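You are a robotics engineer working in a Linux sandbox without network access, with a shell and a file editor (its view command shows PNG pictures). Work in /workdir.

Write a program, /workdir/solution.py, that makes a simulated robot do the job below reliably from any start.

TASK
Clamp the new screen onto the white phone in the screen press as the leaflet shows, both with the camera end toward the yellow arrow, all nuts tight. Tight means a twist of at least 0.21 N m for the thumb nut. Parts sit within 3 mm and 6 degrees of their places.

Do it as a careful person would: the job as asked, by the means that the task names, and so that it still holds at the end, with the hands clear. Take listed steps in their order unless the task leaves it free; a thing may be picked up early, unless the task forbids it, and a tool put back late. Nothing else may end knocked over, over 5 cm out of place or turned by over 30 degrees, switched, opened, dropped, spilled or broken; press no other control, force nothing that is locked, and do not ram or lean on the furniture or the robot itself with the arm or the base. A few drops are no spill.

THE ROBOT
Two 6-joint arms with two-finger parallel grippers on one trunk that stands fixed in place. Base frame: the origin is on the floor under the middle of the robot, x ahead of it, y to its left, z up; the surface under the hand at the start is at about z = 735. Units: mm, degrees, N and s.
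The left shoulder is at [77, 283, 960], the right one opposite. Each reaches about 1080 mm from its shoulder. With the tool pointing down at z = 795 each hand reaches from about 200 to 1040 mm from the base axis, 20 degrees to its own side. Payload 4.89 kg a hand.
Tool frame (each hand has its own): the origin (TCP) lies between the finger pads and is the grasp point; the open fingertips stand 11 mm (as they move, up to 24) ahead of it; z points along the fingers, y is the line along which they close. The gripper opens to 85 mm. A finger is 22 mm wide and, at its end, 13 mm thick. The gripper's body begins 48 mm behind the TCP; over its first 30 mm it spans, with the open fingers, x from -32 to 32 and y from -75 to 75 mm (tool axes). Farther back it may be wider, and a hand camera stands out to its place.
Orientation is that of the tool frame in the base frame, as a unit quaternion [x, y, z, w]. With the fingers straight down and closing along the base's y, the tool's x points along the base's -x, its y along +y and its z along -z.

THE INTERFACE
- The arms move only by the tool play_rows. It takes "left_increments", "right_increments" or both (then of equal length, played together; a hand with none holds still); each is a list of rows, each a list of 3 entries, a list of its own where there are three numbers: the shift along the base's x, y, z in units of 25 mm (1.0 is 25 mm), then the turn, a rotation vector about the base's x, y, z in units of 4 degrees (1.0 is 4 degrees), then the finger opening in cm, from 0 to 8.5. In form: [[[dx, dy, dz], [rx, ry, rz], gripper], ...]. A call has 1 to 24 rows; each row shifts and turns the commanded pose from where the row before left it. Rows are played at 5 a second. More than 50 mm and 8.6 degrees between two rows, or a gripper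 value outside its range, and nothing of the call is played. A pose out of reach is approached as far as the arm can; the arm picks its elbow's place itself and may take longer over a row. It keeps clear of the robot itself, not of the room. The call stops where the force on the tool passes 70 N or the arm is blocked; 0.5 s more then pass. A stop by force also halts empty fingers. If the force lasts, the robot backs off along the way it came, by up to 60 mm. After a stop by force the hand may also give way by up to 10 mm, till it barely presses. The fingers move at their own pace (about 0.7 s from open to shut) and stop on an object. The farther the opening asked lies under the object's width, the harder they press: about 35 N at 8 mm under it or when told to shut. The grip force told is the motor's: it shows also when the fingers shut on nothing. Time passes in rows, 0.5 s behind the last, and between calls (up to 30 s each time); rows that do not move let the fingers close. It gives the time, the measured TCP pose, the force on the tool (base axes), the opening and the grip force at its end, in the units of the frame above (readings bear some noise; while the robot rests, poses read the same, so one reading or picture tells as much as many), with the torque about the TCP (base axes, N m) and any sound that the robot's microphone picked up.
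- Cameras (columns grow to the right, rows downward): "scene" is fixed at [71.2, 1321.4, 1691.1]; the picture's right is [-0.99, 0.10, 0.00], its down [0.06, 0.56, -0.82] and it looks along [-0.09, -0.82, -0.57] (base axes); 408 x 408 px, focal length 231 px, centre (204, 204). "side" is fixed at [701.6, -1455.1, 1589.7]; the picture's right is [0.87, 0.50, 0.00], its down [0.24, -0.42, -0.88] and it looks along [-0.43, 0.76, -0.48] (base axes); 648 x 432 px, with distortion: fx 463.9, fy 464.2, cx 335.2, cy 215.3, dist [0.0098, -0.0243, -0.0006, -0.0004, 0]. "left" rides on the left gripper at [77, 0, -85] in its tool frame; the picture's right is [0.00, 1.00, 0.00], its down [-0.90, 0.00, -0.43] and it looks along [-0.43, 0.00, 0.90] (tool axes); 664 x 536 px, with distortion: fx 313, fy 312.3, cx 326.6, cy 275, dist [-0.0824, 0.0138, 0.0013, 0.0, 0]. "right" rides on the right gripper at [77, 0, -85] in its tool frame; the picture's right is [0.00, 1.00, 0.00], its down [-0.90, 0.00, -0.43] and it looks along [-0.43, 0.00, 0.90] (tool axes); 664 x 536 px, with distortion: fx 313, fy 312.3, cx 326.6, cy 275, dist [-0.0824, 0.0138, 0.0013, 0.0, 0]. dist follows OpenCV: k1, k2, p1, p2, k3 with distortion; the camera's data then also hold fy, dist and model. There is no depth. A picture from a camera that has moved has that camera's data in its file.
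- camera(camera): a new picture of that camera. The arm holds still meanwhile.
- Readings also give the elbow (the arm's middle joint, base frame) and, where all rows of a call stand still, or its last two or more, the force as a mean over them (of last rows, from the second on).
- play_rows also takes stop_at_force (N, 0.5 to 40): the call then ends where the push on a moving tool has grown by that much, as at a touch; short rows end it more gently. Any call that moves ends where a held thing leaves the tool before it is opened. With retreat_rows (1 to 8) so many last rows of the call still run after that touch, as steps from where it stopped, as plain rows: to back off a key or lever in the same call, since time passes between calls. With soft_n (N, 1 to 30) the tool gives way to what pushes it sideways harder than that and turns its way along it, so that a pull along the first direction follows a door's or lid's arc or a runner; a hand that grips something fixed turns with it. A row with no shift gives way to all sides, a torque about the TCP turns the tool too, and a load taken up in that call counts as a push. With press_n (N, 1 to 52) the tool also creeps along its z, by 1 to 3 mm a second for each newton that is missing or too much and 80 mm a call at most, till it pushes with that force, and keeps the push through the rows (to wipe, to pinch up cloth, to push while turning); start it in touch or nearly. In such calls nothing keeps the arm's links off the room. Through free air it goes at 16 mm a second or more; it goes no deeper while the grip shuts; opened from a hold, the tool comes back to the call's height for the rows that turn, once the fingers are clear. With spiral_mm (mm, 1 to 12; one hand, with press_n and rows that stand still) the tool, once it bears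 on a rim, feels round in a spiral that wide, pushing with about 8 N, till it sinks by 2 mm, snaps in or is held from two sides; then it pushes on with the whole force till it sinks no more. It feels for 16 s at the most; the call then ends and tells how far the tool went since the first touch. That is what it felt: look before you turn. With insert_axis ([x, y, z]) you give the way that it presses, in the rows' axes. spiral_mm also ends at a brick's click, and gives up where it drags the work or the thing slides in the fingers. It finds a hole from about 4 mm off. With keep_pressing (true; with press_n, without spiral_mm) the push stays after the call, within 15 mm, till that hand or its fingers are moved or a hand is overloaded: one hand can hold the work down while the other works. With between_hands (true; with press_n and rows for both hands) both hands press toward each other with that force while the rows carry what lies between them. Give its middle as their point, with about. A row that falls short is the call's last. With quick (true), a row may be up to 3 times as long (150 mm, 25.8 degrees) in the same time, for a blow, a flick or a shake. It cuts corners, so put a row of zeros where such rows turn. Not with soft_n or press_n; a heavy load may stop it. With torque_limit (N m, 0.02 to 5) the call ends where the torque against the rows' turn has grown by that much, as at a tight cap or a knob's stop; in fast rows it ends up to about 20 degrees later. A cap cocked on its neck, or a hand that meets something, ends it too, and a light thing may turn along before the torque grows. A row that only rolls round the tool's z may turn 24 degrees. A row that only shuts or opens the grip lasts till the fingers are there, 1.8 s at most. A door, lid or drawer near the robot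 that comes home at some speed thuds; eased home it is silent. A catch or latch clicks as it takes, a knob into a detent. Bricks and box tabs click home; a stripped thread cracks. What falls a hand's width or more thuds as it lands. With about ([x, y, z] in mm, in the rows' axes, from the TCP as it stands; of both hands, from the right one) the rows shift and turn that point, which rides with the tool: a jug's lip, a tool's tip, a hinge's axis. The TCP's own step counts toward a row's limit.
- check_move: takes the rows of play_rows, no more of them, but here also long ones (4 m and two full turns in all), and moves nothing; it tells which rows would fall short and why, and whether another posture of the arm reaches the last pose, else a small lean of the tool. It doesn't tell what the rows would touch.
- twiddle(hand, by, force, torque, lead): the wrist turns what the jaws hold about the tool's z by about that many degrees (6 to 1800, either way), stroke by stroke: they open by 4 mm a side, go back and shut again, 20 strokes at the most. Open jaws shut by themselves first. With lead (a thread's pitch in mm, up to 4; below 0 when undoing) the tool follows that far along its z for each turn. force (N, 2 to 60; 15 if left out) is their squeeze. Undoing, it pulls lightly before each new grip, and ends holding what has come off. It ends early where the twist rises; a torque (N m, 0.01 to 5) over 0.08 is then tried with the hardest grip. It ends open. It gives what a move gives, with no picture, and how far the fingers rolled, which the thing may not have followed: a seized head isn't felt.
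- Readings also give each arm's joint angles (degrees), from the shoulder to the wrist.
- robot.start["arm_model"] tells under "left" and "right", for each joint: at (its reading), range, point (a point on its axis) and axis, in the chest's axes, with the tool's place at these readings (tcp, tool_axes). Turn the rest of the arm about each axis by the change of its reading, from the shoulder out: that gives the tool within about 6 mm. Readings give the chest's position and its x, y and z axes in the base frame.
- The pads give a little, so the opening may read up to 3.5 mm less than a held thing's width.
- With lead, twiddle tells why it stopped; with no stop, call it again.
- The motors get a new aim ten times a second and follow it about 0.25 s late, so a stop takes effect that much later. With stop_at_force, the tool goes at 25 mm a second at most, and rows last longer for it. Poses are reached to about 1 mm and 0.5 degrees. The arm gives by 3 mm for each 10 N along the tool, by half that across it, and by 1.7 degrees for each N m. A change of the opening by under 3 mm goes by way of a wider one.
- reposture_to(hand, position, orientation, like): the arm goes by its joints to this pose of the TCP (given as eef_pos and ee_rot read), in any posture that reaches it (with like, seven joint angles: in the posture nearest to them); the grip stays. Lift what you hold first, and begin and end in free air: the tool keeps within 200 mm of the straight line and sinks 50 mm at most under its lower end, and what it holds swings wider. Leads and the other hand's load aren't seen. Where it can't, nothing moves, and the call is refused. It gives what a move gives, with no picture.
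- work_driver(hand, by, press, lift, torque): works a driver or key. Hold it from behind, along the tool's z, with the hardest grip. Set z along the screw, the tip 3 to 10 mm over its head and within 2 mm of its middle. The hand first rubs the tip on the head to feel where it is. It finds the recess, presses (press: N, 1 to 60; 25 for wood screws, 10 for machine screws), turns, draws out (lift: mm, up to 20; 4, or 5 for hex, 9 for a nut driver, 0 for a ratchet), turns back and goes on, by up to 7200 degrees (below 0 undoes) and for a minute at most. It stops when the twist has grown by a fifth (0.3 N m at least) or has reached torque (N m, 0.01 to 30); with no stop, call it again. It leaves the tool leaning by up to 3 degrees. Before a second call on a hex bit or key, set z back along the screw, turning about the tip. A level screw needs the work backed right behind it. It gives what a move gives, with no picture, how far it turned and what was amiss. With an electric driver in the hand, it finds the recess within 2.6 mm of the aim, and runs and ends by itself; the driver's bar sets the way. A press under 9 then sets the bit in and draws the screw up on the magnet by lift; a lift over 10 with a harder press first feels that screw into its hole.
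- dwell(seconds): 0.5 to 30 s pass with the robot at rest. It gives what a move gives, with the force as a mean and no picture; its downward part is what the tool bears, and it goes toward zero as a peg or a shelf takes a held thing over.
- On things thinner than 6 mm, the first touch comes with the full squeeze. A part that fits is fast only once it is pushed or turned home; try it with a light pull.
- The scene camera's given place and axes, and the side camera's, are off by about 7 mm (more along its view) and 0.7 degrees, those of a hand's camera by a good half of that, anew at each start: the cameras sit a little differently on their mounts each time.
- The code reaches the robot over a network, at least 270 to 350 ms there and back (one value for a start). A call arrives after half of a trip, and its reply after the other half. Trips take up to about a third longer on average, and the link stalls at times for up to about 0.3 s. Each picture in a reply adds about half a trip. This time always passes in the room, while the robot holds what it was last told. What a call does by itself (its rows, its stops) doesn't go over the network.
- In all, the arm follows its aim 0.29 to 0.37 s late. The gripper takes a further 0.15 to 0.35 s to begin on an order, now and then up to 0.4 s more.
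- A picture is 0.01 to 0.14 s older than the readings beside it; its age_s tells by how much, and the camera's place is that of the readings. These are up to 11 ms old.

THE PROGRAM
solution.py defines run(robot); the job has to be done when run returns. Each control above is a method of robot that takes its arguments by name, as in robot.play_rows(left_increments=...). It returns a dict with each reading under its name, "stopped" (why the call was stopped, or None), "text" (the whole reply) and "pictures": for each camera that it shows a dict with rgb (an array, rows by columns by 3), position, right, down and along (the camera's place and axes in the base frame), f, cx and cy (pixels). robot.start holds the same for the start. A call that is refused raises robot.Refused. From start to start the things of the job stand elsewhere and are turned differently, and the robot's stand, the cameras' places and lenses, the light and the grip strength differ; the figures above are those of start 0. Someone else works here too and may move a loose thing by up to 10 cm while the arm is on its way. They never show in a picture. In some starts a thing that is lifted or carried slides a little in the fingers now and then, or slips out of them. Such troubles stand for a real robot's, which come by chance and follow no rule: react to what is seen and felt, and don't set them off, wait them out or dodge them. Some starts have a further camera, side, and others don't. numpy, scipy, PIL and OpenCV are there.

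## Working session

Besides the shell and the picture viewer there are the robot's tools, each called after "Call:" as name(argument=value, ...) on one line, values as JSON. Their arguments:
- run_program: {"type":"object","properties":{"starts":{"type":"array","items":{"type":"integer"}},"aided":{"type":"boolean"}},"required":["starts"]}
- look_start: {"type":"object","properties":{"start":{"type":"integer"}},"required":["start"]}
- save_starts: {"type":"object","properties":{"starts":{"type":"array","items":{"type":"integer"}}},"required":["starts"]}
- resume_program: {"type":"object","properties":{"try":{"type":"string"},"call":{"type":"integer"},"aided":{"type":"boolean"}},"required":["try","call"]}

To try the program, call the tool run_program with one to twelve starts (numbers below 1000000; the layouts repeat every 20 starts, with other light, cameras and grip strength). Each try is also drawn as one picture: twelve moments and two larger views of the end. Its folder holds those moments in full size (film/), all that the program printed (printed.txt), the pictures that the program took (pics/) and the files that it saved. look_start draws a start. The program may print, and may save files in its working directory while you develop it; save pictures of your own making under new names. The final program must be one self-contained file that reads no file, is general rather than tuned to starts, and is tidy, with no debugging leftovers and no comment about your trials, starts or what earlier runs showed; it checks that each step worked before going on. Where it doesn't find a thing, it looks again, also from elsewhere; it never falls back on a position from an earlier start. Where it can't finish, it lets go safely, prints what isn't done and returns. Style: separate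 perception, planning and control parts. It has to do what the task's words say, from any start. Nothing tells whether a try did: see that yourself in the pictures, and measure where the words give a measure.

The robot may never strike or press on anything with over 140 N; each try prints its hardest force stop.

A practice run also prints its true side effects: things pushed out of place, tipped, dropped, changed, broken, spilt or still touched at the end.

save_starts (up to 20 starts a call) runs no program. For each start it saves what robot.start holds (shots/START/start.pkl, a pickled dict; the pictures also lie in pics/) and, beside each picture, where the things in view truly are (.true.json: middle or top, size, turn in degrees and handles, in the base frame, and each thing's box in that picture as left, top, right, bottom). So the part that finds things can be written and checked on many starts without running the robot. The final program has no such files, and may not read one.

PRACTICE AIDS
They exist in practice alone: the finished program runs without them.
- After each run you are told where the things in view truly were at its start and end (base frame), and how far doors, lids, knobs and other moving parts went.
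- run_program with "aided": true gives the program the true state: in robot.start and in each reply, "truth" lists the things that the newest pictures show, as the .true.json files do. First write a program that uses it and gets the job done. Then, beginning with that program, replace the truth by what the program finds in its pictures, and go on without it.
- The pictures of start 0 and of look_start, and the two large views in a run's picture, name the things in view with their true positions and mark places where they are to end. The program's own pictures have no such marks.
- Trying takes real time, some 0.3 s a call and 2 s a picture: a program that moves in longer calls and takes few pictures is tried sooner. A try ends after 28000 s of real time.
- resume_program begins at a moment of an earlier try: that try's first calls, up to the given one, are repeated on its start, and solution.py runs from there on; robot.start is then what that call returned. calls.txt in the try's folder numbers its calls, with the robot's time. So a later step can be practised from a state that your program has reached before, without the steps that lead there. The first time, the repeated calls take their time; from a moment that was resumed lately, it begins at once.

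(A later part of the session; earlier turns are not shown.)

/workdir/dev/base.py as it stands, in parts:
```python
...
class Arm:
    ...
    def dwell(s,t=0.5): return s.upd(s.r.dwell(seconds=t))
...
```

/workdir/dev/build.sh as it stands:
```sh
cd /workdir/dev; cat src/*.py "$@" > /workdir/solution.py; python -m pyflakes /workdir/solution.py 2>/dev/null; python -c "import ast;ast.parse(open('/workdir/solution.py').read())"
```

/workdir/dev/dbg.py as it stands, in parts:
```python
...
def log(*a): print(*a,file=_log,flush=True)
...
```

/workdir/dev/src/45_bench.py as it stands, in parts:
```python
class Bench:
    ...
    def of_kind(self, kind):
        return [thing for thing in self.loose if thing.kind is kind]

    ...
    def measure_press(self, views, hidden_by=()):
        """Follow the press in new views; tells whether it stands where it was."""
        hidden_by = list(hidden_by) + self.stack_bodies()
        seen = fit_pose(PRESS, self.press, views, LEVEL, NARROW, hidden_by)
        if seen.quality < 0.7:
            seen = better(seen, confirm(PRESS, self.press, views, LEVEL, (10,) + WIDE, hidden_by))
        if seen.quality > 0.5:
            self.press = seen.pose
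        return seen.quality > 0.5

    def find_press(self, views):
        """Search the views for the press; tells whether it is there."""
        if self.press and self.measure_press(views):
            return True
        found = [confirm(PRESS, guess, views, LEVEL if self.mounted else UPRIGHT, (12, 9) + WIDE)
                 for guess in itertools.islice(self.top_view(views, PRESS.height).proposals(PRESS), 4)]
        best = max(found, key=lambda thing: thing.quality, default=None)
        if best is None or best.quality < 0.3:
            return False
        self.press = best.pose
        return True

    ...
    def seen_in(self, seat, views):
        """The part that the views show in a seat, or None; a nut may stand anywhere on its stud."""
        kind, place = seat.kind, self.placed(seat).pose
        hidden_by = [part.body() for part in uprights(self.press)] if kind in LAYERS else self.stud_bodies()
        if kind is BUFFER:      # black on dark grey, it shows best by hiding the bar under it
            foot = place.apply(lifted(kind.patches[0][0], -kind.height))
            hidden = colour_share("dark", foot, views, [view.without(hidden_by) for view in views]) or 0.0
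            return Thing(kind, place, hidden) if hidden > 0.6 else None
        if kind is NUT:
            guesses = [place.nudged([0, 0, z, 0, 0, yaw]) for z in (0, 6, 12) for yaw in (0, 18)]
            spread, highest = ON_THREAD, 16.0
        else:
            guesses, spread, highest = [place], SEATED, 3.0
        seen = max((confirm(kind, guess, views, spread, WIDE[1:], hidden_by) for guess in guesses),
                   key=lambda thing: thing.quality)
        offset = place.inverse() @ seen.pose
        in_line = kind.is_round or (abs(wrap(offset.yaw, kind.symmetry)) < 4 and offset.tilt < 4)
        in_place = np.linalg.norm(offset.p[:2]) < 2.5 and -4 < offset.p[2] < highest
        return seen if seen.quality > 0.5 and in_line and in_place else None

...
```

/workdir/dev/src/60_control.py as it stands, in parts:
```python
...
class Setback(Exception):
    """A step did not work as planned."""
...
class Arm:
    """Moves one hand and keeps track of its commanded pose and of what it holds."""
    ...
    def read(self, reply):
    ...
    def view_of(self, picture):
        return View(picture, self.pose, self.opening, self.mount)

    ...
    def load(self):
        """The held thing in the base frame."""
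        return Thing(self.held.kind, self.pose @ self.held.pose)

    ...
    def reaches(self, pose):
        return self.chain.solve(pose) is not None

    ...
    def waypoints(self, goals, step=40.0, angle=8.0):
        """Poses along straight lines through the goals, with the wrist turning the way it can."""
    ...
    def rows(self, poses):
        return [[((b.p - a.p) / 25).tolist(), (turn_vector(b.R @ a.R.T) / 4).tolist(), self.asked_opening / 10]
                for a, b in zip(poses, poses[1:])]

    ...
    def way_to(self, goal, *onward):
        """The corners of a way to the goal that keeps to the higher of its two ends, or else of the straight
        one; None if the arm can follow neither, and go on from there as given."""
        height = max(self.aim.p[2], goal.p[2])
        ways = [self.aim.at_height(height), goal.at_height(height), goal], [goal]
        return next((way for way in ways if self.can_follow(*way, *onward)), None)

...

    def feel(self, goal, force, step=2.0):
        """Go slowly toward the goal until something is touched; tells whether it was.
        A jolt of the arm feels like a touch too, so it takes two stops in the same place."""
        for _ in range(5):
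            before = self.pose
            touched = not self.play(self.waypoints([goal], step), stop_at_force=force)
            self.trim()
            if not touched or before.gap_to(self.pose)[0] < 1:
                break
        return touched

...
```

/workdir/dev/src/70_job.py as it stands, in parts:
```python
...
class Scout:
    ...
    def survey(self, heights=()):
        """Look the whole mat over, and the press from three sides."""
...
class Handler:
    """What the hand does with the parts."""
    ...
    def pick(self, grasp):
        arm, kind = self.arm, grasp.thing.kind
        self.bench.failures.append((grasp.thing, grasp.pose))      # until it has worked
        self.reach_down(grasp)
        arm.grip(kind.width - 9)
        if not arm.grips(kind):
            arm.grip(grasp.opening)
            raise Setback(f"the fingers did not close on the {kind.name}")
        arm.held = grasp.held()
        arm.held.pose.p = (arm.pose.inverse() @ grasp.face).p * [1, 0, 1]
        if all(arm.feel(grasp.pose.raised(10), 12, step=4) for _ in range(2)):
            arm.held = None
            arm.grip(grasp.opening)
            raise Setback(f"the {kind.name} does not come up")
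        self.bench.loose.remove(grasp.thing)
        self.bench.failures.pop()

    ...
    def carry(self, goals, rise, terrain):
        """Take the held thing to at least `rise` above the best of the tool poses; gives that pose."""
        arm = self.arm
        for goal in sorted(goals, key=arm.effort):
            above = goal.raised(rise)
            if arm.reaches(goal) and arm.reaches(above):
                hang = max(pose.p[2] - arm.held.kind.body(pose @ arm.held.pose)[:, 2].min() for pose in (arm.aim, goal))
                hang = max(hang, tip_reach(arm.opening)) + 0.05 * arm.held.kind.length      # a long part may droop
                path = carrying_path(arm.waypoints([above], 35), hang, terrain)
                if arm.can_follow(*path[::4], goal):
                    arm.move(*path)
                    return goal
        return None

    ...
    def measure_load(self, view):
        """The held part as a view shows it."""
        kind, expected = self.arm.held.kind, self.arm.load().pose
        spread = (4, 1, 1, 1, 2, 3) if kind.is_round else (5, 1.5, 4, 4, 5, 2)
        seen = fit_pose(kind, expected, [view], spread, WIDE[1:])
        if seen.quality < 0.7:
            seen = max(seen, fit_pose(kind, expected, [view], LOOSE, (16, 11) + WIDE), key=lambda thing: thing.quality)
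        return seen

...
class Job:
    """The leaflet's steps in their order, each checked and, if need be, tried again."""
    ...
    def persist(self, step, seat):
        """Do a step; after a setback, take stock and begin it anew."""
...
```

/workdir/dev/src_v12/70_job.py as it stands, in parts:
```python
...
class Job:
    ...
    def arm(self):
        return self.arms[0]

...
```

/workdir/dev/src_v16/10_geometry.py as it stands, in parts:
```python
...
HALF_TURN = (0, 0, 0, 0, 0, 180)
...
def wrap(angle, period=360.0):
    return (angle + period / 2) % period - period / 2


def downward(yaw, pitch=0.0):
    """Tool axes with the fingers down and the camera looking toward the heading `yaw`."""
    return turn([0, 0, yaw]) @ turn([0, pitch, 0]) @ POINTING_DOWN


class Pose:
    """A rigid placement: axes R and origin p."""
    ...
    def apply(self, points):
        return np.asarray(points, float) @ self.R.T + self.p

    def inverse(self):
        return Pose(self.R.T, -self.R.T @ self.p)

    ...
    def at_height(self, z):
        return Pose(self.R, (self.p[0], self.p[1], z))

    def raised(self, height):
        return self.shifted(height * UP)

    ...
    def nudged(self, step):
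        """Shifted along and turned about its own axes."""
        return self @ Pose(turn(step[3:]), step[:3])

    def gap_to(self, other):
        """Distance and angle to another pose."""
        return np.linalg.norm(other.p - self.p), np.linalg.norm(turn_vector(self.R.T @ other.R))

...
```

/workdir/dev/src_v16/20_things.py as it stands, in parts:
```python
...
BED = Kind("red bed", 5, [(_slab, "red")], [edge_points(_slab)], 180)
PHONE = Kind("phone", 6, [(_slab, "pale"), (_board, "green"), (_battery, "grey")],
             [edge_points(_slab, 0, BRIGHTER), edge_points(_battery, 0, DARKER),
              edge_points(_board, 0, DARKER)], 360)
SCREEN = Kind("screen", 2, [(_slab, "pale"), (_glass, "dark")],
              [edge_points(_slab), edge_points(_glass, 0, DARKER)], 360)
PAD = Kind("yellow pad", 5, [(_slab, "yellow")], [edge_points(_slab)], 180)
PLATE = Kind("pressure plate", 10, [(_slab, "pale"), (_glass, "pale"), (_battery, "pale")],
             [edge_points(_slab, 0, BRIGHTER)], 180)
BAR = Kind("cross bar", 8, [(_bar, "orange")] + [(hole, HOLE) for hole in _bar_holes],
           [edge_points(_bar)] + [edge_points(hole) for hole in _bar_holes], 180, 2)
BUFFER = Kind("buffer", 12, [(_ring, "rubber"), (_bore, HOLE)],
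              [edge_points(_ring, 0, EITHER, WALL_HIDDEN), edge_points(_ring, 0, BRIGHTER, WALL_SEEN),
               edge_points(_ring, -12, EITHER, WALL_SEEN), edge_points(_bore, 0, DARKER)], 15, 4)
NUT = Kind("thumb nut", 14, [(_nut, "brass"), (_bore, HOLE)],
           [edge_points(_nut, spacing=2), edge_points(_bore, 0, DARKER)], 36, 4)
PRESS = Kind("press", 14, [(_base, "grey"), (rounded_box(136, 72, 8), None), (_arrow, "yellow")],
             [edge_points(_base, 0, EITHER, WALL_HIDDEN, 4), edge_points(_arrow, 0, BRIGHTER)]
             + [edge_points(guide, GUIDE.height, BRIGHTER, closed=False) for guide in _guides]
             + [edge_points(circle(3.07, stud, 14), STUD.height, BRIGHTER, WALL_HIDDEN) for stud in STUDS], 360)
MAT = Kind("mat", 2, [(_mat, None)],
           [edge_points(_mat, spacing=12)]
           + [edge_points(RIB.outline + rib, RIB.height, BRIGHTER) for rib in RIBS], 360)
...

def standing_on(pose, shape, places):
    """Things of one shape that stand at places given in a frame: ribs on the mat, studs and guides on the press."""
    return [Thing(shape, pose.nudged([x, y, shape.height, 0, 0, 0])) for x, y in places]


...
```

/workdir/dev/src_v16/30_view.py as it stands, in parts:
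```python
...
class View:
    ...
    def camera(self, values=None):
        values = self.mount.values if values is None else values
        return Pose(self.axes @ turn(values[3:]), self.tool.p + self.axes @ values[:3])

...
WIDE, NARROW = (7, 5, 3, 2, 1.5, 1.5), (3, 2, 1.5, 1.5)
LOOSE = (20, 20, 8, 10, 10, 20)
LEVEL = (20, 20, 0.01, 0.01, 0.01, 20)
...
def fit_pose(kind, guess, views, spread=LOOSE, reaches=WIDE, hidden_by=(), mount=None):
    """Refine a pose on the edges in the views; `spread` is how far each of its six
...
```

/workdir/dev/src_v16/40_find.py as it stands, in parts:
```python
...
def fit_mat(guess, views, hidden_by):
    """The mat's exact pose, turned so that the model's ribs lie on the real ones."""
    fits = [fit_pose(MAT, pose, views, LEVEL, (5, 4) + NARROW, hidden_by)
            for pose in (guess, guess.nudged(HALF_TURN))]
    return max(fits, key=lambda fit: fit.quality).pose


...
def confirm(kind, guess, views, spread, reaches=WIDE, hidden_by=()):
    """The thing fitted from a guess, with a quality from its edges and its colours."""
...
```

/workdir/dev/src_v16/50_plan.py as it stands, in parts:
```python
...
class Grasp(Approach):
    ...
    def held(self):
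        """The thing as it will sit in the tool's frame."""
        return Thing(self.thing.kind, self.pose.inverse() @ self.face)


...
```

```bash
cd /workdir/dev; python - <<'E'
def sub(f,a,b,n=1):
    s=open(f).read();assert s.count(a)>=1,(f,a);s=s.replace(a,b);open(f,'w').write(s)
sub('src/60_control.py','''    def feel(self, goal, force, step=2.0):
        """Go slowly toward the goal until something is touched; tells whether it was.
        A jolt of the arm feels like a touch too, so it takes two stops in the same place."""''','''    def feel(self, goal, force, step=2.0, expected_within=0.0):
        """Go slowly toward the goal until something is touched; tells whether it was. A jolt of the arm feels
        like a touch too, so it takes two stops in one place, or one as near to the goal as was expected."""''')
sub('src/60_control.py','''            if not touched or before.gap_to(self.pose)[0] < 1:''','''            if not touched or before.gap_to(self.pose)[0] < 1 or goal.gap_to(self.pose)[0] < expected_within:''')
sub('src/70_job.py','''        if all(arm.feel(grasp.pose.raised(10), 12, step=4) for _ in range(2)):''','''        if arm.feel(grasp.pose.raised(10), 12, step=4):''')
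sub('src/70_job.py','''        arm = self.arm
        for _ in range(4):
            before = arm.pose.p[2]
            arm.feel(arm.aim.at_height(goal.p[2] - 2.5), 10)
            left = arm.pose.p[2] - goal.p[2]
            if left < enough or before - arm.pose.p[2] < 1:
                break
        return left
''','''        self.arm.feel(self.arm.aim.at_height(goal.p[2] - 2.5), 10, expected_within=enough + 2.5)
        return self.arm.pose.p[2] - goal.p[2]
''')
sub('src/70_job.py','''            seen = max(seen, fit_pose(kind, expected, [view], LOOSE, (16, 11) + WIDE), key=lambda thing: thing.quality)''','''            seen = clearest([seen, fit_pose(kind, expected, [view], LOOSE, (16, 11) + WIDE)])''')
sub('src/45_bench.py','''better(seen, confirm(PRESS, self.press, views, LEVEL, (10,) + WIDE, hidden_by))''','''clearest([seen, confirm(PRESS, self.press, views, LEVEL, (10,) + WIDE, hidden_by)])''')
sub('src/45_bench.py','''        best = max(found, key=lambda thing: thing.quality, default=None)''','''        best = clearest(found)''')
sub('src/45_bench.py','''        seen = max((confirm(kind, guess, views, spread, WIDE[1:], hidden_by) for guess in guesses),
                   key=lambda thing: thing.quality)''','''        seen = clearest(confirm(kind, guess, views, spread, WIDE[1:], hidden_by) for guess in guesses)''')
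sub('src/40_find.py','''    fits = [fit_pose(MAT, pose, views, LEVEL, (5, 4) + NARROW, hidden_by)
            for pose in (guess, guess.nudged(HALF_TURN))]
    return max(fits, key=lambda fit: fit.quality).pose''','''    poses = guess, guess.nudged(HALF_TURN)
    return clearest(fit_pose(MAT, pose, views, LEVEL, (5, 4) + NARROW, hidden_by) for pose in poses).pose''')
sub('src/20_things.py','''def standing_on(pose''','''def clearest(things):
    return max(things, key=lambda thing: thing.quality, default=None)


def standing_on(pose''')
E
cat exp3.py | head -40; python - <<'E'
import json,glob
print(json.load(open(glob.glob('/workdir/shots/11/pics/000_scene.true.json')[0]))[:3] if isinstance(json.load(open(glob.glob('/workdir/shots/11/pics/000_scene.true.json')[0])),list) else str(json.load(open(glob.glob('/workdir/shots/11/pics/000_scene.true.json')[0])))[:900])
E
```

```text
def lay_on_side(job,kind,heading):
    arm,b=job.arm,job.bench
    def cands(t):
        T=Terrain(b,t);a=wrap(heading-t.pose.yaw);a=round(a/kind.symmetry)*kind.symmetry
        g=Grasp(t,T.resting_pose(t),T,a,0,0,-15,6.0);return [(0,g,None)] if g.holds else []
    g,_=cheapest([o for t in b.of_kind(kind) for o in cands(t)],arm)
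    job.hand.hover(g);job.scout.glance()
    t=min(b.of_kind(kind),key=lambda u:np.linalg.norm(u.pose.p-g.thing.pose.p));g=cands(t)[0][1]
    job.hand.pick(g);job.hand.rise();T=Terrain(b);best=None
    for x in range(300,480,10):
        for y in range(-220,221,10):
            if abs(y-b.press.p[1])<135: continue
            R=downward(heading,57);c=arm.held.pose.advanced(-kind.height/2).p
            goal=Pose(R,np.array([x,y,b.level+kind.width/2+2])-R@c)
            d=np.linalg.norm(b.grid.points[...,:2]-(x,y),axis=-1)<38
            cost=T.crowding[d].mean()+.0002*abs(y)
            if (best is None or cost<best[0]) and T.clears_hand(goal,kind) and arm.reaches(goal): best=cost,goal
    goal=best[1];arm.move(arm.aim.at_height(890),Pose(arm.aim.R,(*goal.p[:2],890)),goal.raised(60),goal.raised(14))
    arm.feel(goal.raised(-5),3);arm.held=None;arm.grip(kind.width+12);arm.move(arm.aim.raised(60),Pose(downward(0),arm.aim.raised(130).p));log('LAID',kind.name,ps(goal))
def topple(job,kind,wrong=False):
    arm,b=job.arm,job.bench
    job.scout.survey();b.find_fallen(kind)
    for t in b.fallen:
        if wrong: t.pose=t.pose.advanced(-kind.height)@Pose(turn([180,0,0]))
        p,_=cheapest([(0,p,None) for p in topplings_of(t,b)],arm)
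        job.hand.hover(p);job.scout.glance();job.hand.shove(p);job.scout.glance();log('AFTER',_things(b));return t
def _jobrun(job):
    arm,b=job.arm,job.bench;job.scout.survey()
    for kind,heading,wrong in (BUFFER,0,False),(NUT,0,False),(BUFFER,20,False),(NUT,-20,False),(NUT,0,True):
        try:
            lay_on_side(job,kind,heading);t=topple(job,kind,wrong)
        except (Setback,TypeError,AttributeError) as e: log('fail',traceback.format_exc());job.get_clear()
    job.scout.survey()
    if t:
        nut=min(b.of_kind(NUT),key=lambda u:np.linalg.norm(u.pose.p-t.pose.p));log('UPSIDE',ps(nut.pose),nut.quality)
        if np.linalg.norm(nut.pose.p-t.pose.p)<35:
            nut=fit_pose(NUT,nut.pose.levelled().at_height(b.level+9),b.views,LEVEL);log('refit',ps(nut.pose),nut.quality)
            b.loose=[u for u in b.loose if not coincide(u,nut)];nut.pose=nut.pose.raised(5);nut.quality=1;b.loose.append(nut)
            g=job.grasp_on(nut);job.hand.hover(g);job.hand.pick(g);seat=job.seats[-1]
{'time_s': 0.0, 'things': [{'name': 'screen press base', 'centre': [339.0, 34.0, 774.0], 'size': [130.0, 170.0, 75.0], 'yaw': -77.0, 'tilt': 0, 'foot_top_z': [737.0, 812.0], 'box': [233, 252, 282, 298]}, {'name': 'red rubber bed', 'centre': [316.0, 172.0, 748.0], 'size': [58.0, 124.0, 5.0], 'yaw': -79.0, 'tilt': 0, 'foot_top_z': [745.0, 750.0], 'box': [263, 241, 293, 266]}, {'name': 'white phone body', 'centre': [521.0, 145.0, 747.0], 'size': [58.0, 124.0, 6.0], 'yaw': -116.0, 'tilt': 0, 'foot_top_z': [744.0, 750.0], 'box': [296, 278, 319, 309]}, {'name': 'new screen', 'centre': [530.0, -2.0, 745.0], 'size': [58.0, 124.0, 2.0], 'yaw': 78.0, 'tilt': 0, 'foot_top_z': [744.0, 746.0], 'box': [275, 300, 297, 334]}, {'name': 'yellow rubber pad', 'centre': [520.0, -31.0, 748.0], 'size':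 [58.0, 124.0, 5.0], 'yaw': -141.0, 'tilt': 2, 'foot_top_z': [744.0, 753.0], 'box': [267, 302, 285, 336]}, {'n
```

```bash
cd /workdir/dev; cat > exp4.py <<'E'

_rng=np.random.default_rng();_drop=[None];_T=[None]
_TN={BED:'red rubber bed',PHONE:'white phone body',SCREEN:'new screen',PAD:'yellow rubber pad',PLATE:'pressure plate',BAR:'cross bar',BUFFER:'rubber buffer',NUT:'thumb nut'}
_mv=Arm.move;_ins=Handler.insert
def _insert(s,seat):
    _drop[0]=seat if seat in _todo else None
    return _ins(s,seat)
def _move(s,*goals,**k):
    if _drop[0] and s.held and len(goals)>3:
        seat=_drop[0];_drop[0]=None;_todo.remove(seat);kind=s.held.kind
        poses=s.waypoints(goals);poses=poses+poses[-1:]*2;rows=s.rows(poses)[:24];n=max(1,len(rows)-2-int(_rng.integers(2,7)))
        for r in rows[n:]: r[2]=(kind.width+8)/10
        s.read(s.robot.play_rows(**{s.side+'_increments':rows}));s.aim=s.pose;s.held=None;s.asked_opening=kind.width+8
        s.robot.dwell(seconds=0.5);_T[0]=kind;log('DROP',kind.name,n,len(rows));raise Setback('dropped on purpose')
    return _mv(s,*goals,**k)
Arm.move=_move;Handler.insert=_insert
_lk=Arm.look;_seen={}
def _look(s):
    reply=s.robot.camera(camera=s.side)
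    for t in reply.get('truth',[]):
        if _T[0] and t['name']==_TN[_T[0]]: _seen[tuple(t['centre'])]=t
    return s.view_of(reply['pictures'][s.side])
Arm.look=_look
_ts=Job.take_stock
def _take(s,seat):
    _seen.clear()
    try:_ts(s,seat)
    finally:
        for t in _seen.values():
            c=s.bench.press.inverse().apply(t['centre'])
            if seat.kind.count==1 or t['tilt']>20 or t['foot_top_z'][0]>745: log('TRUTH',_n[0],t['name'],c.round(),'yaw',round(wrap(t['yaw']+90-s.bench.press.yaw)),'tilt',t['tilt'],t['foot_top_z'],'| seen:',[(s.bench.press.inverse().apply(u.pose.p).round().tolist(),round(u.pose.tilt),round(u.quality,2)) for u in s.bench.of_kind(seat.kind)][:4],seat in s.bench.mounted)
Job.take_stock=_take
def _jobrun(job):
    global _todo
    S=job.seats;job.seats=S[:8]+[S[11]];_todo=S[:6]+[S[7],S[11]];job.ATTEMPTS=5
    arm=job.arm;sg=1 if arm.side=='right' else -1
    job.scout.survey()
    for x,y in (227,254),(205,250),(227,290),(200,200):
        log('CORNER',x,y*sg,[int(bool(arm.reaches(p) and arm.way_to(p.raised(100),p))) for p in [Pose(downward(h),(x,y*sg,760)) for h in (0,60,-60,120,-120)]])
    for seat in job.seats:
        try: job.persist(job.fit_nut if seat.kind is NUT else job.fit_part,seat)
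        except Setback:
            log('FAILED',seat.kind.name)
            if seat.kind is not BUFFER: raise
Job.run=_jobrun
E
bash build.sh dbg.py exp4.py
```

```text
(no output)
```

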